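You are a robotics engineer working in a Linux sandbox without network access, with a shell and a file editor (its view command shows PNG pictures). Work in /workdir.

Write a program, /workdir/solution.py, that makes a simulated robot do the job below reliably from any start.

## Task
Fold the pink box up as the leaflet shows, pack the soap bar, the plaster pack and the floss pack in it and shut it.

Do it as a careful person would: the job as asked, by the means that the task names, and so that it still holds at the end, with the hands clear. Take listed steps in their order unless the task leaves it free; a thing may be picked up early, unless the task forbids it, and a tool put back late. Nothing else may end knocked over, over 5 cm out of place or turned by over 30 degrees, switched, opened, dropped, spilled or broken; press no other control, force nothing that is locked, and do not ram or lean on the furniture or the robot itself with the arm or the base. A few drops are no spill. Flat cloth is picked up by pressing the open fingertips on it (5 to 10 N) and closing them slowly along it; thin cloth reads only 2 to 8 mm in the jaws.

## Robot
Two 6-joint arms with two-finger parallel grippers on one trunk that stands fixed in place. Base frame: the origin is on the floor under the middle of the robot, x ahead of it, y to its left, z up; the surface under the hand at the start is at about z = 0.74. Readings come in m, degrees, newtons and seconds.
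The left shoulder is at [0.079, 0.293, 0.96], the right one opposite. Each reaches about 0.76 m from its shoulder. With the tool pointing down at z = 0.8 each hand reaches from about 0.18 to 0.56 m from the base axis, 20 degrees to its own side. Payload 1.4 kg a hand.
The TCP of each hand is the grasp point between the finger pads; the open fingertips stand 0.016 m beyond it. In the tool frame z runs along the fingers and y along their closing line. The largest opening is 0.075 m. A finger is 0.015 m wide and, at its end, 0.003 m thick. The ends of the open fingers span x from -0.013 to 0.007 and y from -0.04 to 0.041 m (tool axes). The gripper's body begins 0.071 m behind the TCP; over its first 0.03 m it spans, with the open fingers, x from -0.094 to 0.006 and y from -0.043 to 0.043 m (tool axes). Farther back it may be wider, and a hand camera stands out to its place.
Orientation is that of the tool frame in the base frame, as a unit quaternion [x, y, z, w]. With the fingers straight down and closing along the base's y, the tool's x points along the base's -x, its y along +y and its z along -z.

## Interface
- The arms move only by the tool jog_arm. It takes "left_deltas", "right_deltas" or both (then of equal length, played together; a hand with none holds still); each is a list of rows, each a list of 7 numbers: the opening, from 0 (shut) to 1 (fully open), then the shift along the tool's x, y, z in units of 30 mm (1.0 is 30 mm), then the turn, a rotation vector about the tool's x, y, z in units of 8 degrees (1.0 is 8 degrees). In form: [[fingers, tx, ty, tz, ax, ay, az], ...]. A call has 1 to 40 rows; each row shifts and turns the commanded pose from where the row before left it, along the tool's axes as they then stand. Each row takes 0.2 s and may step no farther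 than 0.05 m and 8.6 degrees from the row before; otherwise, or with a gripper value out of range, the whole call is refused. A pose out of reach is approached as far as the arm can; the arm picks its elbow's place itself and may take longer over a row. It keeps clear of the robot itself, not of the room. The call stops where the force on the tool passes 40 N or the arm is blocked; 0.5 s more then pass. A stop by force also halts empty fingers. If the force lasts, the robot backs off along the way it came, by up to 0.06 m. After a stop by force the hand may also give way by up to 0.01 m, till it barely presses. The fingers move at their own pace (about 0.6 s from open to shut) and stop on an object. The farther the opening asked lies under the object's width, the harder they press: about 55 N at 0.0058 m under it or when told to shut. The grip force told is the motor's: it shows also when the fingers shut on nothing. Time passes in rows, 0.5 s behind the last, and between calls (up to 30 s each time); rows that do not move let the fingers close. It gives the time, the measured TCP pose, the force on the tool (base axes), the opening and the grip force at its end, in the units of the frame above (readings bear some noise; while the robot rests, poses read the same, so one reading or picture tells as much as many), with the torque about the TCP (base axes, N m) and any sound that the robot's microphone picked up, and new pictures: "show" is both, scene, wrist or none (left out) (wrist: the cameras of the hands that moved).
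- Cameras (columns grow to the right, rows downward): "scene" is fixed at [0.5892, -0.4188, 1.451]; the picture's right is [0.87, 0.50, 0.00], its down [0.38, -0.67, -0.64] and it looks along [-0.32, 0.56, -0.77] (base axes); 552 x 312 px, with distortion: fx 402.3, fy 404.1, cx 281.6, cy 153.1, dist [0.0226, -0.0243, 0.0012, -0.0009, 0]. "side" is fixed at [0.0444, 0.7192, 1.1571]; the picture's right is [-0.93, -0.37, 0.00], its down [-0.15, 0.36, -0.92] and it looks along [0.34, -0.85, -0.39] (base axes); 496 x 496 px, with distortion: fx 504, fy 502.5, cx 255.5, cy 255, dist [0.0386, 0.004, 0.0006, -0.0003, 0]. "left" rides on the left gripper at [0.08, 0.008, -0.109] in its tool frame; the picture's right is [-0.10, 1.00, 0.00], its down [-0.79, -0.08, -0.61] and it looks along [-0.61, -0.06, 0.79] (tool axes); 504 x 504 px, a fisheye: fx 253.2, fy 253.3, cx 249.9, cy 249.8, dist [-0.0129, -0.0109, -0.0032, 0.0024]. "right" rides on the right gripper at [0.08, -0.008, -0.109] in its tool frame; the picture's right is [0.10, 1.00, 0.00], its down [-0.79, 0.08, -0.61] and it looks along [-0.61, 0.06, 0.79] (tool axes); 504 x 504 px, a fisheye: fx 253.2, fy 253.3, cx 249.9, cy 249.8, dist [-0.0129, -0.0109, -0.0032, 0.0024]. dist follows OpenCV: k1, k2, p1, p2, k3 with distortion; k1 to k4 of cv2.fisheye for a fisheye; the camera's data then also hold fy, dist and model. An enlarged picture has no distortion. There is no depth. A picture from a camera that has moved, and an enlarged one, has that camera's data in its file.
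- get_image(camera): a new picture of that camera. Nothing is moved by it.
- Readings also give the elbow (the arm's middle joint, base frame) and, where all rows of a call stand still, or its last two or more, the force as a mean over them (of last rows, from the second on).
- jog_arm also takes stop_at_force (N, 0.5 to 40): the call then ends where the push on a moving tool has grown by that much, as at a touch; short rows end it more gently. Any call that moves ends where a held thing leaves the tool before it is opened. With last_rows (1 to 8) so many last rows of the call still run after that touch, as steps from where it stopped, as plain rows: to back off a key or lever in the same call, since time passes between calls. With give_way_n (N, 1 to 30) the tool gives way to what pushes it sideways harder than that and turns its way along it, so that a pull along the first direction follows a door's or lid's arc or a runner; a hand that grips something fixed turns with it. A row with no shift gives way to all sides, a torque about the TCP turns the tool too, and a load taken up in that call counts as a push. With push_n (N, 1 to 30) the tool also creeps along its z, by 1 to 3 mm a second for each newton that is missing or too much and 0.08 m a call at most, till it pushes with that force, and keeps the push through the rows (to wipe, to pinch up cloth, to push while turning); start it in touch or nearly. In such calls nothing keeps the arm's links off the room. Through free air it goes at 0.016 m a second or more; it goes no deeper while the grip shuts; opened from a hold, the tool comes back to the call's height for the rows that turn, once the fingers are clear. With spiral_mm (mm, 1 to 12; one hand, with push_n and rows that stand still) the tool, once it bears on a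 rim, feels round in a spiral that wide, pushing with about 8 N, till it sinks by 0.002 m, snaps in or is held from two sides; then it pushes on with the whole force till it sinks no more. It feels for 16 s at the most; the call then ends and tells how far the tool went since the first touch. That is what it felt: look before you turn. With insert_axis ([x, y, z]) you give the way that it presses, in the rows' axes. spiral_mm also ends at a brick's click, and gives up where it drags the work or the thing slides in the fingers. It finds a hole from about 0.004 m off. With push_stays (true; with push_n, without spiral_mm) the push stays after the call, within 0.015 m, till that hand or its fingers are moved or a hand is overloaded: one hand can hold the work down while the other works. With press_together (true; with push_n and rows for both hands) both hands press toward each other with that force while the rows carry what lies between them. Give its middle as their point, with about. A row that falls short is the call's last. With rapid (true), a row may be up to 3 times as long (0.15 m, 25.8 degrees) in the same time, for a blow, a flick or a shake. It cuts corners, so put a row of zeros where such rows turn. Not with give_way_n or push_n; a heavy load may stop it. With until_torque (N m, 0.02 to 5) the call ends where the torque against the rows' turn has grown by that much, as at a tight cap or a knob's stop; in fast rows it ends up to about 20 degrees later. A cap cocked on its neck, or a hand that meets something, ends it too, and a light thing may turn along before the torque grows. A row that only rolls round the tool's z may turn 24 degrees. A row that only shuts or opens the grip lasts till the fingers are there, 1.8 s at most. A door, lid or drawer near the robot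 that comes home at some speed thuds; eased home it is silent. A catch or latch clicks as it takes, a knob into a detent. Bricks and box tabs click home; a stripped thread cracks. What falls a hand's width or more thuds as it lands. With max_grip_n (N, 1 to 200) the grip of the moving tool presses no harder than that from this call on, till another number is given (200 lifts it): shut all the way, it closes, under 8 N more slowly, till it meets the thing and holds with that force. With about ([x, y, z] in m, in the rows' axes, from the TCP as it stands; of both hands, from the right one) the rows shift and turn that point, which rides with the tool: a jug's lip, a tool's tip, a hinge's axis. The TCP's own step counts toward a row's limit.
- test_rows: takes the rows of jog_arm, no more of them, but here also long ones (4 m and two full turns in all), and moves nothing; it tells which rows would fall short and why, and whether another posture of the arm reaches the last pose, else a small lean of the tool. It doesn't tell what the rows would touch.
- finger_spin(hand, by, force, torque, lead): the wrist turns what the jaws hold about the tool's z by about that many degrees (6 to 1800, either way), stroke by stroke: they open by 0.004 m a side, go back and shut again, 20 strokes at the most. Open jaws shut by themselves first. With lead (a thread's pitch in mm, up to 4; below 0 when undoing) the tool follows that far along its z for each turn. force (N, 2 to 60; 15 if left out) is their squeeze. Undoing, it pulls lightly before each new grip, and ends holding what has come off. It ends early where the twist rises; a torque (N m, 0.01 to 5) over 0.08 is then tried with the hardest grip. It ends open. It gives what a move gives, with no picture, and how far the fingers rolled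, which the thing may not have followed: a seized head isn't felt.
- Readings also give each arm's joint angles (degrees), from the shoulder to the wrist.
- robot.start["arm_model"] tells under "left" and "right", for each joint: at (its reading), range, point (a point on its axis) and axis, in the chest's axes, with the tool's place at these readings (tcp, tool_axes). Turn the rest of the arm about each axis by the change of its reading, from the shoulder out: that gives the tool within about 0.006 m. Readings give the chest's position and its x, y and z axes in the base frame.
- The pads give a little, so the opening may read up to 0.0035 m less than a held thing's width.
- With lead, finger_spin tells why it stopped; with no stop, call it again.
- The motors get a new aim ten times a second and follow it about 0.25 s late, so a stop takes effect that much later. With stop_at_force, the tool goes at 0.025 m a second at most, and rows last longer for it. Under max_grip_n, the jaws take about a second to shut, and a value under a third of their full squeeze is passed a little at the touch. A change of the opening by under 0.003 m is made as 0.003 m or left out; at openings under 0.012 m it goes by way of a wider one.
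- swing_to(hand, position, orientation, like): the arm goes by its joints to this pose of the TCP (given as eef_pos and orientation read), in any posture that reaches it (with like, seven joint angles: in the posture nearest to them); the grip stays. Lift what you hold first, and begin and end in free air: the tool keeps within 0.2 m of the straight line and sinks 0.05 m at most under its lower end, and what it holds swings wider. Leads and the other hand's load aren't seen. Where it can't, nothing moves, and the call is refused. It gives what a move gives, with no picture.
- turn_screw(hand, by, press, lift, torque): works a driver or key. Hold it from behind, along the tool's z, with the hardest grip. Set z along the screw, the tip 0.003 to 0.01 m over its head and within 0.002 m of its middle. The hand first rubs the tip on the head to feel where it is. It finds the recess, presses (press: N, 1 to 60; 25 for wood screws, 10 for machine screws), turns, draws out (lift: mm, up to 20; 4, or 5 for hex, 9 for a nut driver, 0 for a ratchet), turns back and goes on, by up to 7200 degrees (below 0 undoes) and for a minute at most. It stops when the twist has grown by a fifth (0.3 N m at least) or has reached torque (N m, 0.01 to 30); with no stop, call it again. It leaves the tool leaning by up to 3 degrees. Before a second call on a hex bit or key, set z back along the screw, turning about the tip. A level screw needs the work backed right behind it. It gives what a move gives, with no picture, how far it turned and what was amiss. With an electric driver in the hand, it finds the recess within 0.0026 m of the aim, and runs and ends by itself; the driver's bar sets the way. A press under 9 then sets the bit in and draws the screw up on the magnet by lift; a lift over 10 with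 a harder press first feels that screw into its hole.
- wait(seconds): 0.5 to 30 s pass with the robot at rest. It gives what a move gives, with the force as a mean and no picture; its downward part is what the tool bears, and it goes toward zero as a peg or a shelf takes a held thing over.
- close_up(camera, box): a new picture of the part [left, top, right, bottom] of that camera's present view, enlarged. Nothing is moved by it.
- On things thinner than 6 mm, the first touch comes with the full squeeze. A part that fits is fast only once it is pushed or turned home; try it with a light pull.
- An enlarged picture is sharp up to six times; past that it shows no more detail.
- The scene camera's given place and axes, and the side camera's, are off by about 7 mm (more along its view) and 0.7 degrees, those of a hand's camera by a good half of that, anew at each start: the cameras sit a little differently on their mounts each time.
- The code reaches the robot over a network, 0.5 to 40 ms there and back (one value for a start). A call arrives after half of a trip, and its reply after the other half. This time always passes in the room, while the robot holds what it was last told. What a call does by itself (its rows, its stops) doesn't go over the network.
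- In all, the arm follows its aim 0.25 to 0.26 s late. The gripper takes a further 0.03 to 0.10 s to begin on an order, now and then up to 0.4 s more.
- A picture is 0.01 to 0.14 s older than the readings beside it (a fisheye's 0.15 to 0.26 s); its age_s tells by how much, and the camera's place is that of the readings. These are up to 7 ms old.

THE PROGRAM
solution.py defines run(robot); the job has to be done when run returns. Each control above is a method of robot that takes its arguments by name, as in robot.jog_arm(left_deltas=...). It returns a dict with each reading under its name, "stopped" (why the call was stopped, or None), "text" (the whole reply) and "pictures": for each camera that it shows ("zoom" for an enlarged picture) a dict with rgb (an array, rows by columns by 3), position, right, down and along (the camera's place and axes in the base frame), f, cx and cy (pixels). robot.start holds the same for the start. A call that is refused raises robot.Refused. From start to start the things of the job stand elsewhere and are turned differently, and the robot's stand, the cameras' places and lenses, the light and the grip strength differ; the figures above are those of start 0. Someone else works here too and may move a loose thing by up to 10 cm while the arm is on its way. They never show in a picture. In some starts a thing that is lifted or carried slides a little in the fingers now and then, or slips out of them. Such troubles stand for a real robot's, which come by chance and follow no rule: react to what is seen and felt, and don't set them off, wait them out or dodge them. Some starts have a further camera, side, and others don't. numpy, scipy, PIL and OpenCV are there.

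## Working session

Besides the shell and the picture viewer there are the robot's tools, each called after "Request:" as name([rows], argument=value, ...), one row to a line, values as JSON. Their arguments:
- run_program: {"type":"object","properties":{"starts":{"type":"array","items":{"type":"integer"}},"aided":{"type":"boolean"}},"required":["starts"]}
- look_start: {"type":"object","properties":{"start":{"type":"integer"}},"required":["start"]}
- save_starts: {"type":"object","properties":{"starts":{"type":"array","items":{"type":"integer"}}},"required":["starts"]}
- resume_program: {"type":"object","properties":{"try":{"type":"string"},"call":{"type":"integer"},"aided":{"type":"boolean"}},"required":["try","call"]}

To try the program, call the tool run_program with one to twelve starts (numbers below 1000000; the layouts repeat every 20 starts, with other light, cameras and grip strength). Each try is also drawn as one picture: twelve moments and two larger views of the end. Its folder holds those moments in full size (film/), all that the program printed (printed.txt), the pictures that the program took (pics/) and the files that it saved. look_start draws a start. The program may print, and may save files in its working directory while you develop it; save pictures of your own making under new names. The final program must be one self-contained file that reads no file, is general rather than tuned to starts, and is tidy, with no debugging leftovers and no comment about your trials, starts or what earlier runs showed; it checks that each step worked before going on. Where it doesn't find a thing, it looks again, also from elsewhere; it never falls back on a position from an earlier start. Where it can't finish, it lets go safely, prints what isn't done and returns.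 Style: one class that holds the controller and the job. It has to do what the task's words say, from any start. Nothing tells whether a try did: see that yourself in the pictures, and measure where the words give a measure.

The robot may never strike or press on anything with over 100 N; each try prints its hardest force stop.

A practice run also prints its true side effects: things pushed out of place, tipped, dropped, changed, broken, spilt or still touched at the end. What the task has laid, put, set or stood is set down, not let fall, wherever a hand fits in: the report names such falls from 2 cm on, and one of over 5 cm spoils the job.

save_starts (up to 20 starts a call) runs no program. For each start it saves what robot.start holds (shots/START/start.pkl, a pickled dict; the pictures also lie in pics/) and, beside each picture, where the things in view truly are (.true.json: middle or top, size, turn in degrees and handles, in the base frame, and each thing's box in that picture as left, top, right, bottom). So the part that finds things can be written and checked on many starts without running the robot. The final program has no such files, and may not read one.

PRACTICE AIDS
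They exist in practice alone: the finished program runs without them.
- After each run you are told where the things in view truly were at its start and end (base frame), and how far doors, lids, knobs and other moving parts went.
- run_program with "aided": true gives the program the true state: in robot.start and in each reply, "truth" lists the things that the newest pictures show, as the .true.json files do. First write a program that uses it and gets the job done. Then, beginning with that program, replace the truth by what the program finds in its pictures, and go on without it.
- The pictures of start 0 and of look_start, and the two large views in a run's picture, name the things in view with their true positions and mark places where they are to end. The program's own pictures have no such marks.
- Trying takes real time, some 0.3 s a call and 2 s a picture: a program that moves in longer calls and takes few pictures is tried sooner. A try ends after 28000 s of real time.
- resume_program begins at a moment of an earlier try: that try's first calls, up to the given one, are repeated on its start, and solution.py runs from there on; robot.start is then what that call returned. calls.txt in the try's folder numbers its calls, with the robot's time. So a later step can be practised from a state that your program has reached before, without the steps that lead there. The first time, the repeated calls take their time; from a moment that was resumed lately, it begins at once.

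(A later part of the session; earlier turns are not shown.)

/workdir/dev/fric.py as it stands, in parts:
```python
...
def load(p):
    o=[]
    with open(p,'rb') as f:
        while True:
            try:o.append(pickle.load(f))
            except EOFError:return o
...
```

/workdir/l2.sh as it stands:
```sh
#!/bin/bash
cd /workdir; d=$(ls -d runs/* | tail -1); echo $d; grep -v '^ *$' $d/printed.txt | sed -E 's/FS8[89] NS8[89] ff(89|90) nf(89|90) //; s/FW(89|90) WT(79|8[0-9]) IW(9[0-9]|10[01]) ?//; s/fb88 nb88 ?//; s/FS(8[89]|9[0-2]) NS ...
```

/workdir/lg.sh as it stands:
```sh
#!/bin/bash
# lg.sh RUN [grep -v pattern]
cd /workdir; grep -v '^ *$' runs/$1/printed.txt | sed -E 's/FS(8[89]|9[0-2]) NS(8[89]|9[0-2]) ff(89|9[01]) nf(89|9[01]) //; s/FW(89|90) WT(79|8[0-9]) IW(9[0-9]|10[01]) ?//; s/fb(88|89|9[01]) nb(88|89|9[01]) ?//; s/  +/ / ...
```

Request:
run_program(starts=[0,1,2,4,6,8], aided=true)

```text
start 0: the program ran to its end; ended at 688 s after 524 calls; force stops 0; side effects: none; picture: runs/058_start0/film.png
truly, at the start (base frame, m): pink box middle [0.306, -0.026, 0.741], turned 0.0 degrees; soap bar middle [0.489, 0.173, 0.75], turned 87.0 degrees; pink box inside top [0.306, -0.024, 0.743], turned 0.0 degrees; plaster pack middle [0.505, -0.013, 0.749], turned -90.0 degrees; floss pack middle [0.5, -0.121, 0.749], turned -112.0 degrees; pink box right lid wing middle [0.406, 0.185, 0.741], turned to 0.0 degrees (shut 90.0, open 0.0); pink box lid middle [0.305, 0.182, 0.741], turned to 0.0 degrees (shut 90.0, open 0.0); pink box back wall middle [0.305, 0.081, 0.741], turned to -0.0 degrees (shut 90.0, open 0.0); pink box right back ear middle [0.416, 0.081, 0.741], turned to 0.0 degrees (shut 90.0, open 0.0); pink box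 lid flap middle [0.304, 0.278, 0.741], turned to 0.0 degrees (shut 90.0, open 0.0); pink box left lid wing middle [0.204, 0.184, 0.741], turned to 0.0 degrees (shut 90.0, open 0.0); pink box left back ear middle [0.194, 0.079, 0.741], turned to 0.0 degrees (shut 90.0, open 0.0); pink box wall top middle [0.307, -0.16, 0.741], turned to -0.0 degrees (shut 90.0, open 0.0); pink box front wall middle [0.307, -0.132, 0.741], turned to -0.0 degrees (shut 90.0, open 0.0); pink box inner wall middle [0.307, -0.187, 0.741], turned to 0.0 degrees (shut 90.0, open 0.0); pink box right side middle [0.417, -0.025, 0.741], turned to 0.0 degrees (shut 90.0, open 0.0)
truly, at the end (base frame, m): pink box middle [0.322, -0.041, 0.742], turned -3.0 degrees; soap bar middle [0.507, 0.17, 0.75], turned 85.0 degrees; pink box inside top [0.322, -0.039, 0.743], turned -3.0 degrees; plaster pack middle [0.505, -0.013, 0.749], turned -90.0 degrees; floss pack middle [0.5, -0.121, 0.749], turned -112.0 degrees; thread guard middle [0.237, -0.387, 0.762], turned 0.0 degrees; thread guard middle [0.323, -0.387, 0.756], turned 0.0 degrees; guard board middle [0.28, -0.43, 0.752], turned -90.0 degrees; thread guard middle [0.237, -0.473, 0.762], turned 0.0 degrees; thread guard middle [0.323, -0.473, 0.756], turned 0.0 degrees; pink box lid flap middle [0.34, 0.262, 0.742], turned to 0.0 degrees (shut 90.0, open 0.0); spare wheel middle [0.44, -0.37, 0.752], turned 0.0 degrees; pink box inner wall middle [0.312, -0.202, 0.742], turned to 0.0 degrees (shut 90.0, open 0.0); pink box left lid wing middle [0.234, 0.175, 0.742], turned to 0.1 degrees (shut 90.0, open 0.0); pink box wall top middle [0.313, -0.175, 0.742], turned to 0.1 degrees (shut 90.0, open 0.0); pink box lid middle [0.334, 0.166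, 0.741], turned to 0.0 degrees (shut 90.0, open 0.0)
truly, parts that move: pink box right lid wing turns from 90 (shut) to 0 (open) degrees: 0 at the start, 0 to 0.1 on the way, 0.1 at the end; pink box lid turns from 90 (shut) to 0 (open) degrees: 0 at the start, 0 to 0.1 on the way, 0 at the end; pink box back wall turns from 90 (shut) to 0 (open) degrees: -0 at the start, -0.3 to 0.1 on the way, -0 at the end; pink box right back ear turns from 90 (shut) to 0 (open) degrees: 0 at the start, -2.4 to 168.1 on the way, 84 at the end; pink box lid flap turns from 90 (shut) to 0 (open) degrees: 0 at the start, 0 to 0 on the way, 0 at the end; pink box left lid wing turns from 90 (shut) to 0 (open) degrees: 0 at the start, 0 to 0.1 on the way, 0.1 at the end; pink box left back ear turns from 90 (shut) to 0 (open) degrees: 0 at the start, -6 to 164.9 on the way, 92 at the end; pink box wall top turns from 90 (shut) to 0 (open) degrees: -0 at the start, -0 to 0.3 on the way, 0.1 at the end

start 1: the program ran to its end; ended at 803 s after 633 calls; force stops 1, the hardest at 40 N; side effects: none; picture: runs/058_start1/film.png
truly, at the start (base frame, m): pink box middle [0.3, 0.032, 0.741], turned 161.0 degrees; soap bar middle [0.501, 0.209, 0.75], turned -96.0 degrees; pink box inside top [0.299, 0.03, 0.743], turned 161.0 degrees; plaster pack middle [0.493, -0.046, 0.749], turned -54.0 degrees; floss pack middle [0.444, -0.157, 0.749], turned -81.0 degrees; pink box front wall middle [0.334, 0.132, 0.741], turned to -0.0 degrees (shut 90.0, open 0.0); pink box wall top middle [0.343, 0.159, 0.741], turned to -0.0 degrees (shut 90.0, open 0.0); pink box inner wall middle [0.352, 0.185, 0.741], turned to 0.0 degrees (shut 90.0, open 0.0); pink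 box left back ear middle [0.371, -0.104, 0.741], turned to 0.0 degrees (shut 90.0, open 0.0); pink box right front ear middle [0.229, 0.169, 0.741], turned to -0.0 degrees (shut 90.0, open 0.0); pink box left lid wing middle [0.328, -0.2, 0.741], turned to 0.0 degrees (shut 90.0, open 0.0); pink box back wall middle [0.266, -0.069, 0.741], turned to -0.0 degrees (shut 90.0, open 0.0); pink box lid middle [0.233, -0.164, 0.741], turned to 0.0 degrees (shut 90.0, open 0.0); pink box right side middle [0.194, 0.068, 0.741], turned to 0.0 degrees (shut 90.0, open 0.0); pink box left front ear middle [0.439, 0.098, 0.741], turned to -0.0 degrees (shut 90.0, open 0.0); pink box lid flap middle [0.202, -0.256, 0.741], turned to 0.0 degrees (shut 90.0, open 0.0)
truly, at the end (base frame, m): pink box middle [0.328, 0.032, 0.742], turned -178.0 degrees; soap bar middle [0.501, 0.209, 0.75], turned -96.0 degrees; pink box inside top [0.328, 0.03, 0.743], turned -178.0 degrees; plaster pack middle [0.493, -0.046, 0.749], turned -54.0 degrees; floss pack middle [0.509, -0.156, 0.749], turned -81.0 degrees; thread guard middle [0.323, -0.387, 0.756], turned 0.0 degrees; thread guard middle [0.237, -0.387, 0.762], turned 0.0 degrees; guard board middle [0.28, -0.43, 0.752], turned -90.0 degrees; thread guard middle [0.323, -0.473, 0.756], turned 0.0 degrees; thread guard middle [0.237, -0.473, 0.762], turned 0.0 degrees; pink box lid flap middle [0.336, -0.272, 0.742], turned to 0.0 degrees (shut 90.0, open 0.0); spare wheel middle [0.44, -0.37, 0.752], turned 0.0 degrees; pink box inner wall middle [0.324, 0.194, 0.742], turned to 0.0 degrees (shut 90.0, open 0.0); spare wheel middle [0.44, -0.495, 0.752], turned 0.0 degrees; pink box lid middle [0.334, -0.175, 0.741], turned to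 0.0 degrees (shut 90.0, open 0.0); pink box right lid wing middle [0.233, -0.181, 0.742], turned to 0.1 degrees (shut 90.0, open 0.0)
truly, parts that move: pink box front wall turns from 90 (shut) to 0 (open) degrees: -0 at the start, -0.1 to 0.3 on the way, -0 at the end; pink box wall top turns from 90 (shut) to 0 (open) degrees: -0 at the start, -0 to 0.2 on the way, 0.2 at the end; pink box inner wall turns from 90 (shut) to 0 (open) degrees: 0 at the start, 0 to 0 on the way, 0 at the end; pink box left back ear turns from 90 (shut) to 0 (open) degrees: 0 at the start, -1.9 to 167.7 on the way, 84.7 at the end; pink box right front ear turns from 90 (shut) to 0 (open) degrees: -0 at the start, -2.7 to 163.9 on the way, 93.2 at the end; pink box left lid wing turns from 90 (shut) to 0 (open) degrees: 0 at the start, 0 to 0 on the way, 0 at the end; pink box back wall turns from 90 (shut) to 0 (open) degrees: -0 at the start, -0.2 to 0.1 on the way, -0 at the end; pink box lid turns from 90 (shut) to 0 (open) degrees: 0 at the start, 0 to 0.1 on the way, 0 at the end

start 2: the program ran to its end; ended at 940 s after 707 calls; force stops 1, the hardest at 40 N; side effects: none; picture: runs/058_start2/film.png
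truly, at the start (base frame, m): pink box middle [0.304, -0.175, 0.741], turned 6.0 degrees; soap bar middle [0.504, 0.048, 0.75], turned -94.0 degrees; pink box inside top [0.304, -0.174, 0.743], turned 6.0 degrees; plaster pack middle [0.5, -0.296, 0.749], turned 111.0 degrees; floss pack middle [0.489, -0.121, 0.749], turned -79.0 degrees; pink box lid middle [0.284, 0.031, 0.741], turned to 0.0 degrees (shut 90.0, open 0.0); pink box front wall middle [0.315, -0.281, 0.741], turned to -0.0 degrees (shut 90.0, open 0.0); pink box wall top middle [0.317, -0.309, 0.741], turned to -0.0 degrees (shut 90.0, open 0.0); pink box back wall middle [0.294, -0.07, 0.741], turned to -0.0 degrees (shut 90.0, open 0.0); pink box left lid wing middle [0.184, 0.024, 0.741], turned to 0.0 degrees (shut 90.0, open 0.0); pink box inner wall middle [0.32, -0.336, 0.741], turned to 0.0 degrees (shut 90.0, open 0.0); pink box left front ear middle [0.204, -0.293, 0.741], turned to -0.0 degrees (shut 90.0, open 0.0); pink box lid flap middle [0.275, 0.127, 0.741], turned to 0.0 degrees (shut 90.0, open 0.0); pink box right front ear middle [0.425, -0.271, 0.741], turned to -0.0 degrees (shut 90.0, open 0.0); pink box right lid wing middle [0.384, 0.044, 0.741], turned to 0.0 degrees (shut 90.0, open 0.0); pink box left back ear middle [0.184, -0.081, 0.741], turned to 0.0 degrees (shut 90.0, open 0.0)
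truly, at the end (base frame, m): pink box middle [0.337, -0.017, 0.742], turned -7.0 degrees; soap bar middle [0.504, 0.048, 0.75], turned -94.0 degrees; pink box inside top [0.338, -0.015, 0.743], turned -7.0 degrees; plaster pack middle [0.5, -0.296, 0.749], turned 111.0 degrees; floss pack middle [0.492, -0.121, 0.749], turned -82.0 degrees; thread guard middle [0.237, -0.487, 0.762], turned 0.0 degrees; thread guard middle [0.323, -0.487, 0.756], turned 0.0 degrees; pink box lid flap middle [0.374, 0.285, 0.742], turned to 0.0 degrees (shut 90.0, open 0.0); pink box left lid wing middle [0.262, 0.204, 0.742], turned to 0.0 degrees (shut 90.0, open 0.0); guard board middle [0.28, -0.53, 0.752], turned -90.0 degrees; spare wheel middle [0.44, -0.47, 0.752], turned 0.0 degrees; pink box inner wall middle [0.318, -0.177, 0.742], turned to -0.0 degrees (shut 90.0, open 0.0); pink box lid middle [0.362, 0.189, 0.741], turned to 0.0 degrees (shut 90.0, open 0.0); thread guard middle [0.237, -0.573, 0.762], turned 0.0 degrees; thread guard middle [0.323, -0.573, 0.756], turned 0.0 degrees; teal t-shirt middle [0.395, 0.563, 0.762], its own corners (two of the hem, then the upper outer ends) [[0.339, 0.517, 0.756], [0.342, 0.549, 0.741], [0.398, 0.534, 0.741], [0.341, 0.666, 0.741]], the middle of its top edge [0.429, 0.578, 0.744], 23% lying open
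truly, parts that move: pink box lid turns from 90 (shut) to 0 (open) degrees: 0 at the start, 0 to 0.1 on the way, 0 at the end; pink box front wall turns from 90 (shut) to 0 (open) degrees: -0 at the start, -0.1 to 0.4 on the way, -0 at the end; pink box wall top turns from 90 (shut) to 0 (open) degrees: -0 at the start, -0.1 to 0.1 on the way, 0.1 at the end; pink box back wall turns from 90 (shut) to 0 (open) degrees: -0 at the start, -0.4 to 0.2 on the way, 0 at the end; pink box left lid wing turns from 90 (shut) to 0 (open) degrees: 0 at the start, 0 to 0 on the way, 0 at the end; pink box inner wall turns from 90 (shut) to 0 (open) degrees: 0 at the start, 0 to 0 on the way, -0 at the end; pink box left front ear turns from 90 (shut) to 0 (open) degrees: -0 at the start, -0.4 to 170.1 on the way, 97.1 at the end; pink box lid flap turns from 90 (shut) to 0 (open) degrees: 0 at the start, 0 to 0 on the way, 0 at the end

start 4: the program ran to its end; ended at 1304 s after 841 calls; force stops 0; side effects: none; picture: runs/058_start4/film.png
truly, at the start (base frame, m): pink box middle [0.481, -0.008, 0.741], turned 10.0 degrees; soap bar middle [0.652, 0.114, 0.75], turned -86.0 degrees; pink box inside top [0.48, -0.007, 0.743], turned 10.0 degrees; plaster pack middle [0.661, 0.0, 0.749], turned -90.0 degrees; floss pack middle [0.661, -0.11, 0.749], turned -88.0 degrees; pink box left front ear middle [0.389, -0.133, 0.741], turned to -0.0 degrees (shut 90.0, open 0.0); pink box left side middle [0.371, -0.027, 0.741], turned to 0.0 degrees (shut 90.0, open 0.0); pink box front wall middle [0.499, -0.113, 0.741], turned to -0.0 degrees (shut 90.0, open 0.0); pink box left back ear middle [0.354, 0.077, 0.741], turned to 0.0 degrees (shut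 90.0, open 0.0); pink box wall top middle [0.503, -0.141, 0.741], turned to -0.0 degrees (shut 90.0, open 0.0); pink box inner wall middle [0.508, -0.168, 0.741], turned to 0.0 degrees (shut 90.0, open 0.0); pink box left lid wing middle [0.346, 0.182, 0.741], turned to 0.0 degrees (shut 90.0, open 0.0); pink box back wall middle [0.463, 0.096, 0.741], turned to -0.0 degrees (shut 90.0, open 0.0); pink box lid middle [0.446, 0.196, 0.741], turned to 0.0 degrees (shut 90.0, open 0.0); pink box right front ear middle [0.608, -0.096, 0.741], turned to -0.0 degrees (shut 90.0, open 0.0); pink box right side middle [0.59, 0.01, 0.741], turned to 0.0 degrees (shut 90.0, open 0.0)
truly, at the end (base frame, m): pink box middle [0.409, -0.041, 0.742], turned 0.0 degrees; soap bar middle [0.652, 0.114, 0.75], turned -86.0 degrees; pink box inside top [0.409, -0.039, 0.743], turned 0.0 degrees; plaster pack middle [0.661, 0.0, 0.749], turned -90.0 degrees; floss pack middle [0.661, -0.11, 0.749], turned -88.0 degrees; thread guard middle [0.387, -0.437, 0.762], turned 0.0 degrees; pink box lid flap middle [0.411, 0.263, 0.741], turned to 0.0 degrees (shut 90.0, open 0.0); thread guard middle [0.387, -0.523, 0.762], turned 0.0 degrees; pink box left lid wing middle [0.309, 0.17, 0.742], turned to 0.0 degrees (shut 90.0, open 0.0); pink box left front ear middle [0.314, -0.148, 0.765], turned to -1.0 degrees (shut 90.0, open 0.0); guard board middle [0.43, -0.48, 0.752], turned -90.0 degrees; thread guard middle [0.473, -0.437, 0.756], turned 0.0 degrees; pink box inner wall middle [0.408, -0.201, 0.75], turned to 3.6 degrees (shut 90.0, open 0.0); pink box lid middle [0.41, 0.166, 0.741], turned to -0.0 degrees (shut 90.0, open 0.0); pink box wall top middle [0.408, -0.175, 0.742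], turned to 12.9 degrees (shut 90.0, open 0.0); thread guard middle [0.473, -0.523, 0.756], turned 0.0 degrees
truly, parts that move: pink box left front ear turns from 90 (shut) to 0 (open) degrees: -0 at the start, -5.2 to 1.5 on the way, -1 at the end; pink box left side turns from 90 (shut) to 0 (open) degrees: 0 at the start, 0 to 137 on the way, 74.4 at the end; pink box front wall turns from 90 (shut) to 0 (open) degrees: -0 at the start, -0.1 to 2.4 on the way, 0.2 at the end; pink box left back ear turns from 90 (shut) to 0 (open) degrees: 0 at the start, -5.2 to 164.4 on the way, 79 at the end; pink box wall top turns from 90 (shut) to 0 (open) degrees: -0 at the start, -0 to 48.1 on the way, 12.9 at the end; pink box inner wall turns from 90 (shut) to 0 (open) degrees: 0 at the start, 0 to 18.7 on the way, 3.6 at the end; pink box left lid wing turns from 90 (shut) to 0 (open) degrees: 0 at the start, 0 to 0 on the way, 0 at the end; pink box back wall turns from 90 (shut) to 0 (open) degrees: -0 at the start, -0.4 to 0.3 on the way, -0 at the end

start 6: the program ran to its end; ended at 1301 s after 871 calls; force stops 2, the hardest at 40 N; side effects: none; picture: runs/058_start6/film.png
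truly, at the start (base frame, m): pink box middle [0.288, 0.081, 0.741], turned 23.0 degrees; soap bar middle [0.502, 0.191, 0.75], turned -96.0 degrees; pink box inside top [0.287, 0.083, 0.743], turned 23.0 degrees; plaster pack middle [0.505, 0.039, 0.749], turned -98.0 degrees; floss pack middle [0.453, -0.12, 0.749], turned -66.0 degrees; pink box inner wall middle [0.352, -0.067, 0.741], turned to -0.0 degrees (shut 90.0, open 0.0); pink box wall top middle [0.341, -0.042, 0.741], turned to -0.0 degrees (shut 90.0, open 0.0); pink box front wall middle [0.33, -0.016, 0.741], turned to -0.0 degrees (shut 90.0, open 0.0); pink box left front ear middle [0.229, -0.061, 0.741], turned to -0.0 degrees (shut 90.0, open 0.0); pink box right front ear middle [0.432, 0.027, 0.741], turned to -0.0 degrees (shut 90.0, open 0.0); pink box back wall middle [0.245, 0.179, 0.741], turned to -0.0 degrees (shut 90.0, open 0.0); pink box right back ear middle [0.347, 0.222, 0.741], turned to 0.0 degrees (shut 90.0, open 0.0); pink box left side middle [0.186, 0.037, 0.741], turned to 0.0 degrees (shut 90.0, open 0.0); pink box right side middle [0.39, 0.126, 0.741], turned to 0.0 degrees (shut 90.0, open 0.0); pink box lid middle [0.205, 0.271, 0.741], turned to -0.0 degrees (shut 90.0, open 0.0); pink box left back ear middle [0.144, 0.134, 0.741], turned to 0.0 degrees (shut 90.0, open 0.0)
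truly, at the end (base frame, m): pink box middle [0.347, -0.041, 0.741], turned 0.0 degrees; soap bar middle [0.344, 0.005, 0.753], turned 1.0 degrees; pink box inside top [0.347, -0.039, 0.743], turned 0.0 degrees; plaster pack middle [0.316, -0.066, 0.752], turned 2.0 degrees; floss pack middle [0.383, -0.069, 0.752], turned -179.0 degrees; thread guard middle [0.323, -0.387, 0.756], turned 0.0 degrees; thread guard middle [0.237, -0.387, 0.762], turned 0.0 degrees; guard board middle [0.28, -0.43, 0.752], turned -90.0 degrees; thread guard middle [0.323, -0.473, 0.756], turned 0.0 degrees; thread guard middle [0.237, -0.473, 0.762], turned 0.0 degrees; spare wheel middle [0.44, -0.37, 0.752], turned 0.0 degrees; spare wheel middle [0.44, -0.495, 0.752], turned 0.0 degrees; pink box wall top middle [0.348, -0.119, 0.791], turned to 86.6 degrees (shut 90.0, open 0.0); pink box left front ear middle [0.291, -0.119, 0.766], turned to 89.6 degrees (shut 90.0, open 0.0); pink box front wall middle [0.348, -0.122, 0.766], turned to 89.4 degrees (shut 90.0, open 0.0); pink box inner wall middle [0.348, -0.115, 0.767], turned to 92.6 degrees (shut 90.0, open 0.0)
truly, parts that move: pink box inner wall turns from 90 (shut) to 0 (open) degrees: -0 at the start, -0.1 to 124.7 on the way, 92.6 at the end; pink box wall top turns from 90 (shut) to 0 (open) degrees: -0 at the start, -0 to 88.2 on the way, 86.6 at the end; pink box front wall turns from 90 (shut) to 0 (open) degrees: -0 at the start, -0.2 to 90.8 on the way, 89.4 at the end; pink box left front ear turns from 90 (shut) to 0 (open) degrees: -0 at the start, -5.2 to 165.8 on the way, 89.6 at the end; pink box right front ear turns from 90 (shut) to 0 (open) degrees: -0 at the start, -2 to 167.3 on the way, 89.6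 at the end; pink box back wall turns from 90 (shut) to 0 (open) degrees: -0 at the start, -1.2 to 90.6 on the way, 87.6 at the end; pink box right back ear turns from 90 (shut) to 0 (open) degrees: 0 at the start, -2 to 168 on the way, 89.6 at the end; pink box left side turns from 90 (shut) to 0 (open) degrees: 0 at the start, 0 to 137 on the way, 89.7 at the end

start 8: the program ran to its end; ended at 1092 s after 699 calls; force stops 0; side effects: none; picture: runs/058_start8/film.png
truly, at the start (base frame, m): pink box middle [0.388, 0.067, 0.741], turned -7.0 degrees; soap bar middle [0.6, 0.198, 0.75], turned -83.0 degrees; pink box inside top [0.388, 0.069, 0.743], turned -7.0 degrees; plaster pack middle [0.589, 0.036, 0.749], turned -93.0 degrees; floss pack middle [0.52, -0.118, 0.749], turned 55.0 degrees; pink box inner wall middle [0.37, -0.093, 0.741], turned to 0.0 degrees (shut 90.0, open 0.0); pink box wall top middle [0.373, -0.066, 0.741], turned to -0.0 degrees (shut 90.0, open 0.0); pink box front wall middle [0.376, -0.038, 0.741], turned to -0.0 degrees (shut 90.0, open 0.0); pink box left front ear middle [0.265, -0.027, 0.741], turned to -0.0 degrees (shut 90.0, open 0.0); pink box right front ear middle [0.486, -0.052, 0.741], turned to -0.0 degrees (shut 90.0, open 0.0); pink box left back ear middle [0.29, 0.185, 0.741], turned to 0.0 degrees (shut 90.0, open 0.0); pink box left side middle [0.278, 0.08, 0.741], turned to 0.0 degrees (shut 90.0, open 0.0); pink box left lid wing middle [0.312, 0.288, 0.741], turned to 0.0 degrees (shut 90.0, open 0.0); pink box back wall middle [0.4, 0.173, 0.741], turned to -0.0 degrees (shut 90.0, open 0.0); pink box lid middle [0.412, 0.273, 0.741], turned to 0.0 degrees (shut 90.0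, open 0.0); pink box right side middle [0.498, 0.055, 0.741], turned to 0.0 degrees (shut 90.0, open 0.0)
truly, at the end (base frame, m): pink box middle [0.368, -0.07, 0.742], turned -3.0 degrees; soap bar middle [0.592, 0.199, 0.75], turned -84.0 degrees; pink box inside top [0.368, -0.069, 0.743], turned -3.0 degrees; plaster pack middle [0.574, 0.096, 0.749], turned -92.0 degrees; floss pack middle [0.583, -0.117, 0.749], turned 54.0 degrees; thread guard middle [0.337, -0.387, 0.762], turned 0.0 degrees; thread guard middle [0.337, -0.473, 0.762], turned 0.0 degrees; pink box lid flap middle [0.378, 0.13, 0.894], turned to 46.7 degrees (shut 90.0, open 0.0); thread guard middle [0.423, -0.387, 0.756], turned 0.0 degrees; guard board middle [0.38, -0.43, 0.752], turned -90.0 degrees; thread guard middle [0.423, -0.473, 0.756], turned 0.0 degrees; pink box wall top middle [0.364, -0.149, 0.791], turned to 87.3 degrees (shut 90.0, open 0.0); pink box left front ear middle [0.307, -0.146, 0.767], turned to 89.6 degrees (shut 90.0, open 0.0); pink box front wall middle [0.364, -0.152, 0.766], turned to 89.4 degrees (shut 90.0, open 0.0); pink box inner wall middle [0.364, -0.145, 0.767], turned to 91.9 degrees (shut 90.0, open 0.0); pink box left lid wing middle [0.289, 0.088, 0.82], turned to 73.5 degrees (shut 90.0, open 0.0)
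truly, parts that move: pink box inner wall turns from 90 (shut) to 0 (open) degrees: 0 at the start, -0.2 to 108.2 on the way, 91.9 at the end; pink box wall top turns from 90 (shut) to 0 (open) degrees: -0 at the start, -0 to 99.2 on the way, 87.3 at the end; pink box front wall turns from 90 (shut) to 0 (open) degrees: -0 at the start, -0.1 to 90 on the way, 89.4 at the end; pink box left front ear turns from 90 (shut) to 0 (open) degrees: -0 at the start, -1.6 to 170.5 on the way, 89.6 at the end; pink box right front ear turns from 90 (shut) to 0 (open) degrees: -0 at the start, -1.4 to 167 on the way, 89.6 at the end; pink box left back ear turns from 90 (shut) to 0 (open) degrees: 0 at the start, -1.6 to 165.5 on the way, 52 at the end; pink box left side turns from 90 (shut) to 0 (open) degrees: 0 at the start, 0 to 135.1 on the way, 89 at the end; pink box left lid wing turns from 90 (shut) to 0 (open) degrees: 0 at the start, 0 to 155.6 on the way, 73.5 at the end
```

```bash
cd /workdir; for s in 0 1 2; do echo "== $s"; W=230 ./lg.sh 058_start$s | grep -E 'CKPT|MISHAP|Mishap|creased|DONE|shifted' | head -24; done
```

```text
== 0
 78.8 #56 CKPT cal: box(306 -26 0.0 t0) 
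150.1 #97 creased far side: box(305 -26 0.0 t0) FS79 ff-1 fb-1
185.5 #124 shifted: box(344 -35 1.0 t0) FS79 ff-1 fb-1
277.0 #181 creased near side: box(352 -32 2.0 t0) FS79 NS80 ff-1 nf-1 fb-1 nb-1
277.0 #181 CKPT sides: box(352 -32 2.0 t0) FS79 NS80 ff-1 nf-1 fb-1 nb-1
378.0 #244 CKPT ears: box(356 -30 2.0 t0) FS80 NS81 ff94 nf95 fb84 nb92
396.4 #258 shifted: box(338 -37 1.0 t0) FS80 NS80 ff94 nf95 fb84 nb92
472.3 #333 MISHAP Failed ['fold_front', 'start_fold']: box(319 -41 -2.0 t0) FS79 NS80 ff94 nf95 fb84 nb92
Mishap: the inner wall does not come off the table.
503.0 #360 shifted: box(340 -36 1.0 t0) FS80 NS80 ff94 nf95 fb84 nb92
524.4 #376 MISHAP Failed ['fold_front', 'start_fold', 'look', 'look']: box(320 -47 -2.0 t0) FS79 NS80 ff94 nf95 fb84 nb92
Mishap: the box is not where it was.
554.3 #403 shifted: box(342 -37 1.0 t0) FS80 NS80 ff94 nf95 fb84 nb92
573.9 #417 MISHAP Failed ['fold_front', 'start_fold', 'look', 'look']: box(314 -54 -4.0 t0) FS79 NS80 ff94 nf95 fb84 nb92
Mishap: the box is not where it was.
603.5 #444 shifted: box(343 -38 1.0 t0) FS80 NS80 ff94 nf95 fb84 nb92
676.8 #516 MISHAP Failed ['fold_front', 'start_fold']: box(322 -41 -3.0 t0) FS79 NS80 ff94 nf95 fb84 nb92
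Mishap: the inner wall does not come off the table.
NOT DONE front
== 1
 79.0 #56 CKPT cal: box(300 32 161.0 t0) 
179.8 #114 creased far side: box(297 33 162.0 t0) FS79 ff-1 fb-1
213.7 #138 shifted: box(352 28 176.0 t0) FS79 ff-1 fb-1
304.6 #197 creased near side: box(358 27 174.0 t0) FS79 NS79 ff-1 nf-1 fb-1 nb-1
304.6 #197 CKPT sides: box(358 27 174.0 t0) FS79 NS79 ff-1 nf-1 fb-1 nb-1
321.6 #212 shifted: box(348 29 177.0 t0) FS79 NS79 ff-1 nf-1 fb-1 nb-1
426.8 #278 CKPT ears: box(348 26 177.0 t0) FS79 NS80 ff95 nf94 fb85 nb91
498.6 #347 MISHAP Failed ['fold_front', 'start_fold']: box(327 35 -180.0 t0) FS79 NS79 ff95 nf94 fb85 nb91
Mishap: the inner wall does not come off the table.
530.6 #374 shifted: box(348 28 177.0 t0) FS80 NS79 ff95 nf94 fb85 nb91
608.0 #449 MISHAP Failed ['fold_front', 'start_fold']: box(328 35 -179.0 t0) FS79 NS79 ff94 nf93 fb85 nb91
Mishap: the inner wall does not come off the table.
638.1 #476 shifted: box(350 29 178.0 t0) FS79 NS79 ff94 nf93 fb85 nb91
711.9 #545 MISHAP Failed ['fold_front', 'start_fold']: box(330 33 -179.0 t0) FS79 NS79 ff94 nf93 fb85 nb91
Mishap: the inner wall does not come off the table.
792.0 #625 MISHAP Failed ['fold_front', 'start_fold']: box(328 32 -178.0 t0) FS79 NS79 ff94 nf93 fb85 nb91
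Mishap: the inner wall does not come off the table.
NOT DONE front
== 2
 83.2 #56 CKPT cal: box(304 -175 6.0 t0) 
222.9 #137 MISHAP Failed ['fold_sides', 'crease', 'crease', 'start_fold']: box(307 -175 5.0 t0) FS6
Mishap: the far side does not come off the table.
383.1 #238 creased far side: box(294 -175 2.0 t0) FS79 ff-1 fb-1
409.6 #255 shifted: box(363 -31 0.0 t0) FS79 ff-1 fb-1
478.7 #297 creased near side: box(370 -31 3.0 t0) FS79 NS78 ff-1 fb-1
478.7 #297 CKPT sides: box(370 -31 3.0 t0) FS79 NS78 ff-1 fb-1
495.8 #312 shifted: box(353 -30 -2.0 t0) FS79 NS78 ff-1 fb-1
601.7 #377 CKPT ears: box(358 -28 -2.0 t0) FS79 NS78 ff95 nf98 fb87 nb90
679.8 #450 MISHAP Failed ['fold_front', 'start_fold']: box(342 -28 -6.0 t0) FS79 NS78 ff95 nf97 fb87 nb90
Mishap: the inner wall does not come off the table.
765.4 #533 MISHAP Failed ['fold_front', 'start_fold']: box(339 -24 -6.0 t0) FS79 NS78 ff95 nf97 fb87 nb90
Mishap: the inner wall does not come off the table.
847.7 #616 MISHAP Failed ['fold_front', 'start_fold']: box(339 -19 -6.0 t0) FS79 NS78 ff95 nf97 fb87 nb90
Mishap: the inner wall does not come off the table.
929.3 #699 MISHAP Failed ['fold_front', 'start_fold']: box(337 -17 -7.0 t0) FS79 NS78 ff95 nf97 fb87 nb90
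Mishap: the inner wall does not come off the table.
NOT DONE front
```

```bash
cd /workdir && for s in 4 6 8; do echo "== $s"; W=200 ./lg.sh 058_start$s | grep -E 'CKPT|MISHAP|Mishap|creased|DONE|shifted' | head -34; done
```

```text
== 4
 80.5 #56 CKPT cal: box(481 -8 10.0 t0) 
184.6 #109 creased near side: box(448 -27 5.0 t0) NS80 nf-1 nb-1
198.5 #121 shifted: box(395 -30 0.0 t0) NS80 nf-1 nb-1
295.5 #178 creased far side: box(390 -29 -1.0 t0) FS79 NS80 ff-1 nf-1 fb-1 nb-1
295.5 #178 CKPT sides: box(390 -29 -1.0 t0) FS79 NS80 ff-1 nf-1 fb-1 nb-1
399.0 #244 MISHAP Failed ['fold_ears', 'fold_ear', 'inspect', 'inspect', 'look', 'look']: box(419 -37 0.0 t0) FS79 NS74 ff95 nf1 fb85 nb75
Mishap: the box is not where it was.
431.8 #271 shifted: box(394 -34 -1.0 t0) FS80 NS74 ff95 nf1 fb85 nb75
435.1 #272 CKPT ears: box(394 -34 -1.0 t0) FS80 NS74 ff95 nf1 fb85 nb75
666.9 #417 MISHAP Failed ['fold_front', 'lock_front']: box(399 -35 0.0 t0) FS80 NS80 ff95 nf1 fb85 nb76 WT16 IW4
Mishap: the inner wall's tabs do not click into the base.
863.6 #547 MISHAP Failed ['fold_front', 'lock_front']: box(410 -39 0.0 t0) FS80 NS80 ff95 nf1 fb85 nb76 WT11 IW4
Mishap: the inner wall's tabs do not click into the base.
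896.5 #574 shifted: box(391 -33 -1.0 t0) FS80 NS80 ff95 nf1 fb85 nb76 WT11 IW4
1077.7 #691 MISHAP Failed ['fold_front', 'lock_front']: box(408 -46 -1.0 t0) FS80 NS68 ff95 fb85 nb76 WT12 IW4
Mishap: the inner wall's tabs do not click into the base.
1109.9 #717 shifted: box(391 -31 -1.0 t0) FS77 NS72 ff95 fb85 nb78 WT12 IW4
1291.2 #833 MISHAP Failed ['fold_front', 'lock_front']: box(408 -41 0.0 t0) FS77 NS73 ff95 nf-1 fb85 nb78 WT13 IW4
Mishap: the inner wall's tabs do not click into the base.
NOT DONE front
== 6
 80.1 #56 CKPT cal: box(288 81 23.0 t0) 
188.2 #121 creased far side: box(282 78 22.0 t0) FS79 ff-1 fb-1
224.4 #145 shifted: box(355 -34 7.0 t0) FS79 ff-1 fb-1
303.9 #219 MISHAP Failed ['fold_sides', 'crease', 'crease', 'start_fold']: box(354 -34 6.0 t0) FS79 ff-1 fb-1
Mishap: the near side does not come off the table.
317.3 #233 creased far side: box(354 -34 6.0 t0) FS79 ff-1 fb-1
401.2 #303 MISHAP Failed ['fold_sides', 'crease', 'crease', 'start_fold']: box(353 -34 6.0 t0) FS79 NS9 ff-1 fb-1
Mishap: the near side does not come off the table.
414.5 #317 creased far side: box(353 -34 6.0 t0) FS79 NS9 ff-1 fb-1
527.4 #390 creased near side: box(363 -29 7.0 t0) FS78 NS80 ff-1 nf-1 fb-1 nb-1
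527.4 #390 CKPT sides: box(363 -29 7.0 t0) FS78 NS80 ff-1 nf-1 fb-1 nb-1
625.0 #451 CKPT ears: box(363 -29 7.0 t0) FS79 NS80 ff95 nf95 
784.0 #556 CKPT front: box(366 -23 8.0 t0) 
810.6 #576 shifted: box(356 -119 4.0 t0) 
875.8 #613 creased flap: box(356 -121 4.0 t0) FL61
971.5 #671 creased far wing: box(354 -123 5.0 t0) fw90 FL61
990.9 #686 shifted: box(373 -77 -2.0 t0) fw90 FL61
1060.5 #727 creased near wing: box(374 -80 -2.0 t0) fw90 nw91 FL61
1060.5 #727 CKPT lid: box(374 -80 -2.0 t0) fw90 nw91 FL61
1079.2 #741 shifted: box(347 -41 0.0 t0) fw90 nw91 FL61
1142.8 #770 CKPT back: box(347 -41 0.0 t0) BW41 fw90 nw91 FL61
1231.4 #828 CKPT packed: box(347 -41 0.0 t0) BW41 fw90 nw91 FL61
1301.4 #871 CKPT end: box(347 -41 0.0 t0) BW41 LID95 fw90 nw90 FL85
DONE
== 8
 80.5 #56 CKPT cal: box(388 67 -7.0 t0) 
151.9 #97 creased near side: box(394 67 -4.0 t0) NS79 nf-1 nb-1
187.5 #122 shifted: box(370 -31 0.0 t0) NS79 nf-1 nb-1
287.7 #181 creased far side: box(370 -31 -1.0 t0) FS79 NS78 ff-1 nf-1 fb-1 nb-1
287.7 #181 CKPT sides: box(370 -31 -1.0 t0) FS79 NS78 ff-1 nf-1 fb-1 nb-1
388.2 #246 CKPT ears: box(378 -41 0.0 t0) FS79 NS77 ff95 nf98 fb86 nb33
574.5 #370 CKPT front: box(380 -40 -1.0 t0) fb86 nb34 
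597.6 #388 shifted: box(362 -91 -1.0 t0) fb86 nb34 
688.2 #441 creased flap: box(361 -92 -1.0 t0) fb86 nb34 FL58
785.0 #500 creased far wing: box(358 -94 0.0 t0) fb86 nb34 fw90 FL58
803.0 #514 shifted: box(384 -91 0.0 t0) fb86 nb34 fw90 FL58
900.7 #573 creased near wing: box(390 -97 -2.0 t0) fb86 nb34 fw90 nw91 FL58
900.7 #573 CKPT lid: box(390 -97 -2.0 t0) fb86 nb34 fw90 nw91 FL58
919.7 #587 shifted: box(367 -43 -1.0 t0) fb86 nb34 fw90 nw91 FL58
1022.0 #640 MISHAP Failed ['raise_back', 'inspect', 'inspect', 'look', 'look']: box(368 -70 -3.0 t0) fb96 nb52 LID60 fw90 nw91 FL58
Mishap: the box is not where it was.
1043.6 #657 MISHAP Failed ['raise_back', 'make_room', 'shift_box', 'shift_box', 'grip_wall', 'look', 'look']: box(368 -70 -3.0 t0) fb96 nb52 LID60 fw90 nw91 FL58
Mishap: the box is not where it was.
1062.4 #674 MISHAP Failed ['raise_back', 'make_room', 'shift_box', 'shift_box', 'grip_wall', 'look', 'look']: box(368 -70 -3.0 t0) fb96 nb52 LID60 fw90 nw91 FL58
Mishap: the box is not where it was.
1081.5 #691 MISHAP Failed ['raise_back', 'make_room', 'shift_box', 'shift_box', 'grip_wall', 'look', 'look']: box(368 -70 -3.0 t0) fb96 nb52 LID60 fw90 nw91 FL58
Mishap: the box is not where it was.
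NOT DONE back
```

```bash
cd /workdir && cat dev/jl.py; W=190 ./lg.sh 058_start0 | sed -n '/CKPT ears/,/Mishap/p'; python3 dev/jl.py 058_start0 258 290
```

```text
import pickle,sys,numpy as np
np.set_printoptions(precision=1,suppress=True)
f=open('runs/%s/jogs.pkl'%sys.argv[1],'rb');a,b=int(sys.argv[2]),int(sys.argv[3])
while True:
    try:d=pickle.load(f)
    except EOFError:break
    r=d['reading']
    if a<=d['n']<=b:print(d['n'],d['who'],*['%s %s w%.1f F%s g%.0f'%(h[0],np.array(r[h+'_eef_pos'])*1000,r[h+'_width']*1000,np.round(r[h+'_force']),r[h+'_grip_force']) for h in d['steps']],r.get('heard',''),r['stopped'] or '')
378.0 #244 CKPT ears: box(356 -30 2.0 t0) FS80 NS81 ff94 nf95 fb84 nb92
 shift to [350. -30. 2.]
 look #248 right grip_wall: m[10] err[7. 5.6 0. ] 0.7 nf-5 hand[5.3 5.4 6.9]
 look #258 right make_room: m[11] err[13.1 8.1 0. ] 1.4 nf-4 hand[-0.6 -1.9 -2.5]
396.4 #258 shifted: box(338 -37 1.0 t0) FS80 NS80 ff94 nf95 fb84 nb92
 look #262 right pinch_lift: m[4] err[11.2 7.5 0. ] 1.1 nf-3 fb-2 hand[3.9 2.5 1.5]
410.4 #267 pinch_lift: R[-9.1 -158.9 -0.2] w69.2 g0 F[-2 1 27] box(338 -37 1.0 t0) FS80 NS80 ff94 nf95 fb84 nb92 right hand out of reach, approached as far as the arm can: row 18 (row 18: th
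 look #274 right start_fold: m[10] err[15.2 7.6 0. ] 0.8 nf-3 fb-3 WT+2 IW+4 hand[4.1 1.1 1.6]
 look #277 right pinch_lift: m[5] err[12.3 7.1 0. ] 0.7 nf-2 fb-2 hand[1.9 1.2 1. ]
424.7 #281 pinch_lift: R[-4.1 -156.1 3.4] w68.9 g0 F[0 2 10] box(320 -47 -2.0 t0) FS79 NS80 ff94 nf95 fb84 nb92 right hand out of reach, approached as far as the arm can: row 8 (row 8: the a
 look #288 right start_fold: m[8] err[10.8 6.7 0. ] 0.5 nf-2 fb-2 IW+2 hand[0.8 0.3 0.3]
 look #291 right pinch_lift: m[5] err[10.9 6.5 0. ] 0.5 nf-2 fb-2 IW+3 hand[1.2 0.9 0.8]
439.0 #296 pinch_lift: R[-3.3 -155.7 3.7] w68.9 g0 F[-2 1 14] box(320 -45 -2.0 t0) FS79 NS80 ff94 nf95 fb84 nb92 right hand out of reach, approached as far as the arm can: row 8 (row 8: the 
 look #303 right start_fold: m[7] err[10.3 7.1 0. ] 0.3 fb-2 IW+3 hand[0.8 0.4 0.3]
 look #306 right pinch_lift: m[5] err[10.1 7. 0. ] 0.4 fb-2 WT-2 IW+3 hand[0.9 0.5 0.6]
452.8 #311 pinch_lift: R[-3.3 -155.8 3.7] w68.6 g0 F[0 1 10] box(319 -44 -2.0 t0) FS79 NS80 ff94 nf95 fb84 nb92 right hand out of reach, approached as far as the arm can: row 7 (row 7: the a
 look #318 right start_fold: m[8] err[10.1 6.5 0. ] 0.3 fb-2 WT-3 IW+4 hand[0.9 0.2 0.5]
 look #321 right pinch_lift: m[4] err[10.1 6.3 0. ] 0.4 fb-2 WT-3 IW+4 hand[0.8 0.4 0.5]
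466.6 #326 pinch_lift: R[-3.6 -155.1 3.7] w68.4 g0 F[0 1 11] box(319 -42 -2.0 t0) FS79 NS80 ff94 nf95 fb84 nb92 right hand out of reach, approached as far as the arm can: row 7 (row 7: the a
 look #333 right start_fold: m[8] err[9.6 6.3 0. ] 0.2 fb-2 WT-3 IW+4 hand[1. 0.4 0.5]
472.3 #333 MISHAP Failed ['fold_front', 'start_fold']: box(319 -41 -2.0 t0) FS79 NS80 ff94 nf95 fb84 nb92
Mishap: the inner wall does not come off the table.
259 park r [ 283.1 -361.4  982.7] w36.4 F[0. 0. 0.] g0  
260 pinch_lift r [ 347.7 -191.1  772.7] w69.4 F[-1.  0.  1.] g0  
263 pinch_lift r [ 339.6 -194.8  763.6] w69.4 F[ 0. -0.  1.] g0  
264 pinch_lift r [ 339.3 -196.4  758.6] w69.4 F[-1. -0.  0.] g0  
265 pinch_lift r [ 339.1 -196.2  758.4] w69.4 F[0. 0. 0.] g0  
266 pinch_lift r [ 340.1 -194.3  759.3] w69.4 F[-0. -1. -0.] g0  
267 pinch_lift r [ 330.9 -200.1  751.5] w69.2 F[-2.  1. 27.] g0  
268 jaws r [ 330.5 -200.   751.1] w73.1 F[-1. -0. 24.] g0  
269 pinch_lift r [ 277.4 -226.4  765.5] w73.3 F[-0.  1.  0.] g0  
270 start_fold r [ 225.8 -255.2  778.3] w73.3 F[-1.  0.  0.] g0  
272 start_fold r [ 341.8 -188.5  804.6] w73.3 F[ 2.  0. -1.] g0  
275 pinch_lift r [ 316.9 -204.9  768.2] w69.2 F[-0.  1.  1.] g0  
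278 pinch_lift r [ 313.  -205.6  759.7] w69.2 F[ 1.  1. -2.] g0  
279 pinch_lift r [ 312.7 -206.1  759.4] w69.2 F[-0.  0.  1.] g0  
280 pinch_lift r [ 311.8 -205.7  759.2] w69.2 F[-0.  1. -0.] g0  
281 pinch_lift r [ 308.  -207.4  754.4] w68.9 F[ 0.  2. 10.] g0  
282 jaws r [ 308.3 -205.7  755. ] w72.8 F[-1.  3. 11.] g0  
283 pinch_lift r [ 288.3 -213.8  783.5] w73.1 F[ 0. -1. -1.] g0  
284 start_fold r [ 270.5 -222.   778.6] w73.1 F[ 1.  2. -1.] g0  
286 start_fold r [ 312.7 -198.1  805.2] w73.1 F[-1.  0. -1.] g0  
289 pinch_lift r [ 312.3 -204.5  769.1] w68.9 F[-1. -0.  0.] g0  
```

```bash
cd /workdir && for s in 0 1 2 4 6 8; do echo "== $s"; grep -E 'out of reach|stopped|blocked' runs/058_start$s/printed.txt | sed -E 's/^ *[0-9.]+ (#[0-9]+ [a-z_]+): ([RL]\[[^]]*\]).*F(\[[^]]*\]) box(\([^)]*\)).*(out of reach, approached as far as the arm can: |stopped)/\1 \2 \3 \4 /' | tr -s ' ' | cut -c1-250 | head -5; done; grep -n -A3 '^267' runs/058_start0/calls.txt | cut -c1-600; python3 - <<'EOF'
import pickle,numpy as np
np.set_printoptions(precision=1,suppress=True,linewidth=200)
f=open('/workdir/runs/058_start0/jogs.pkl','rb')
while True:
    try:d=pickle.load(f)
    except EOFError:break
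    if d['n'] in(267,281):
        r=d['reading'];print({k:v for k,v in r.items() if 'reach' in k or 'joint a' in k})
EOF
```

```text
== 0
#267 pinch_lift R[ -9.1 -158.9 -0.2] [-2 1 27] (338 -37 1.0 t0) row 18 (row 18: the arm would meet the robot's body; short by 0.005 m and 1.0 degrees)
#281 pinch_lift R[ -4.1 -156.1 3.4] [ 0 2 10] (320 -47 -2.0 t0) row 8 (row 8: the arm would meet the robot's body; short by 0.006 m and 1.0 degrees)
#296 pinch_lift R[ -3.3 -155.7 3.7] [-2 1 14] (320 -45 -2.0 t0) row 8 (row 8: the arm would meet the robot's body; short by 0.006 m and 1.0 degrees)
#311 pinch_lift R[ -3.3 -155.8 3.7] [ 0 1 10] (319 -44 -2.0 t0) row 7 (row 7: the arm would meet the robot's body; short by 0.005 m and 1.0 degrees)
#326 pinch_lift R[ -3.6 -155.1 3.7] [ 0 1 11] (319 -42 -2.0 t0) row 7 (row 7: the arm would meet the robot's body; short by 0.006 m and 1.0 degrees)
== 1
#164 pinch_lift L[-110.9 -58.2 17.7] [ 0 -1 0] (354 26 175.0 t0) in row 11 (left hand): the force on the tool passed its limit at 40 N (the readings are from after the stop); the commanded pose is now the measured one
#286 pinch_lift L[ -10.7 -157.4 -1.9] [ 0 -1 27] (348 26 177.0 t0) row 19 (row 19: the arm would meet the robot's body; short by 0.006 m and 1.0 degrees)
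#300 pinch_lift L[ -3. -154.4 2.5] [ 1 -2 10] (329 34 180.0 t0) row 9 (row 9: the arm would meet the robot's body; short by 0.005 m and 1.0 degrees)
#313 pinch_lift L[ -5.6 -155.9 2.4] [ 0 -1 10] (327 35 -180.0 t0) row 8 (row 8: the arm would meet the robot's body; short by 0.005 m and 1.0 degrees)
#327 pinch_lift L[ -4.8 -155.3 2.5] [-1 -2 13] (327 35 -180.0 t0) row 8 (row 8: the arm would meet the robot's body; short by 0.004 m and 1.0 degrees)
== 2
#205 pinch_lift R[109.9 -55.1 14.9] [0 1 0] (298 -175 3.0 t0) in row 9 (right hand): the force on the tool passed its limit at 40 N (the readings are from after the stop); the commanded pose is now the measured one
#385 pinch_lift R[ -6.6 -159.1 0.8] [-1 1 22] (358 -28 -2.0 t0) row 17 (row 17: the arm would meet the robot's body; short by 0.006 m and 1.0 degrees)
#400 pinch_lift R[ -4.6 -157. 2.1] [ 0 2 14] (348 -31 -4.0 t0) row 12 (row 12: the arm would meet the robot's body; short by 0.004 m and 1.0 degrees)
#414 pinch_lift R[ -4.3 -157.3 2.7] [ 1 1 12] (345 -31 -5.0 t0) row 10 (row 10: the arm would meet the robot's body; short by 0.006 m and 1.0 degrees)
#428 pinch_lift R[ -4. -156.6 3.1] [ 1 1 10] (343 -30 -5.0 t0) row 10 (row 10: the arm would meet the robot's body; short by 0.005 m and 1.0 degrees)
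== 4
== 6
#93 press_on L[14.3 54.9 6.6] [ 0 -1 1] (282 80 23.0 t0) in row 3 (left hand): the force on the tool passed its limit at 40 N (the readings are from after the stop); the commanded pose is now the measured one
#154 pinch_lift R[-110. -53.4 -0.1] [-1 0 24] (355 -34 7.0 t0) row 8 (row 8: the arm would meet the robot's body; short by 0.004 m and 1.0 degrees)
#157 start_fold R[-126. -55.1 17. ] [ 0 0 -1] (355 -34 7.0 t0) row 1 (row 1: the arm would meet the robot's body; short by 0.014 m and 3.0 degrees)
#169 pinch_lift R[-109.4 -53.2 -0.4] [-3 -1 23] (355 -34 7.0 t0) row 9 (row 9: the arm would meet the robot's body; short by 0.005 m and 1.0 degrees)
#172 start_fold R[-128.7 -56.1 15.1] [ 0 0 -1] (355 -34 6.0 t0) row 1 (row 1: the arm would meet the robot's body; short by 0.013 m and 3.0 degrees)
== 8
#363 jaws R[-57. -74.5 27.2] [0 0 0] (379 -42 0.0 t0) in row 1 (right hand): the held thing left the tool; the commanded pose is now the measured one
267:267 410.4 s jog_arm
268-268 411.7 s jog_arm
269-269 413.1 s jog_arm
270-270 414.0 s jog_arm
{'left_joint angles': [-8.6, -4.8, 0.0, 108.5, 73.0, 85.9, -53.5], 'right_joint angles': [20.1, 24.3, 0.0, 133.8, 8.8, 93.6, 15.0], 'right hand out of reach, approached as far as the arm can': "row 18 (row 18: the arm would meet the robot's body; short by 0.005 m and 1.0 degrees)"}
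{'left_joint angles': [-8.6, -4.8, 0.0, 108.5, 73.0, 85.9, -53.5], 'right_joint angles': [19.9, 19.5, 0.0, 140.7, 5.8, 93.9, 18.5], 'right hand out of reach, approached as far as the arm can': "row 8 (row 8: the arm would meet the robot's body; short by 0.006 m and 1.0 degrees)"}
```

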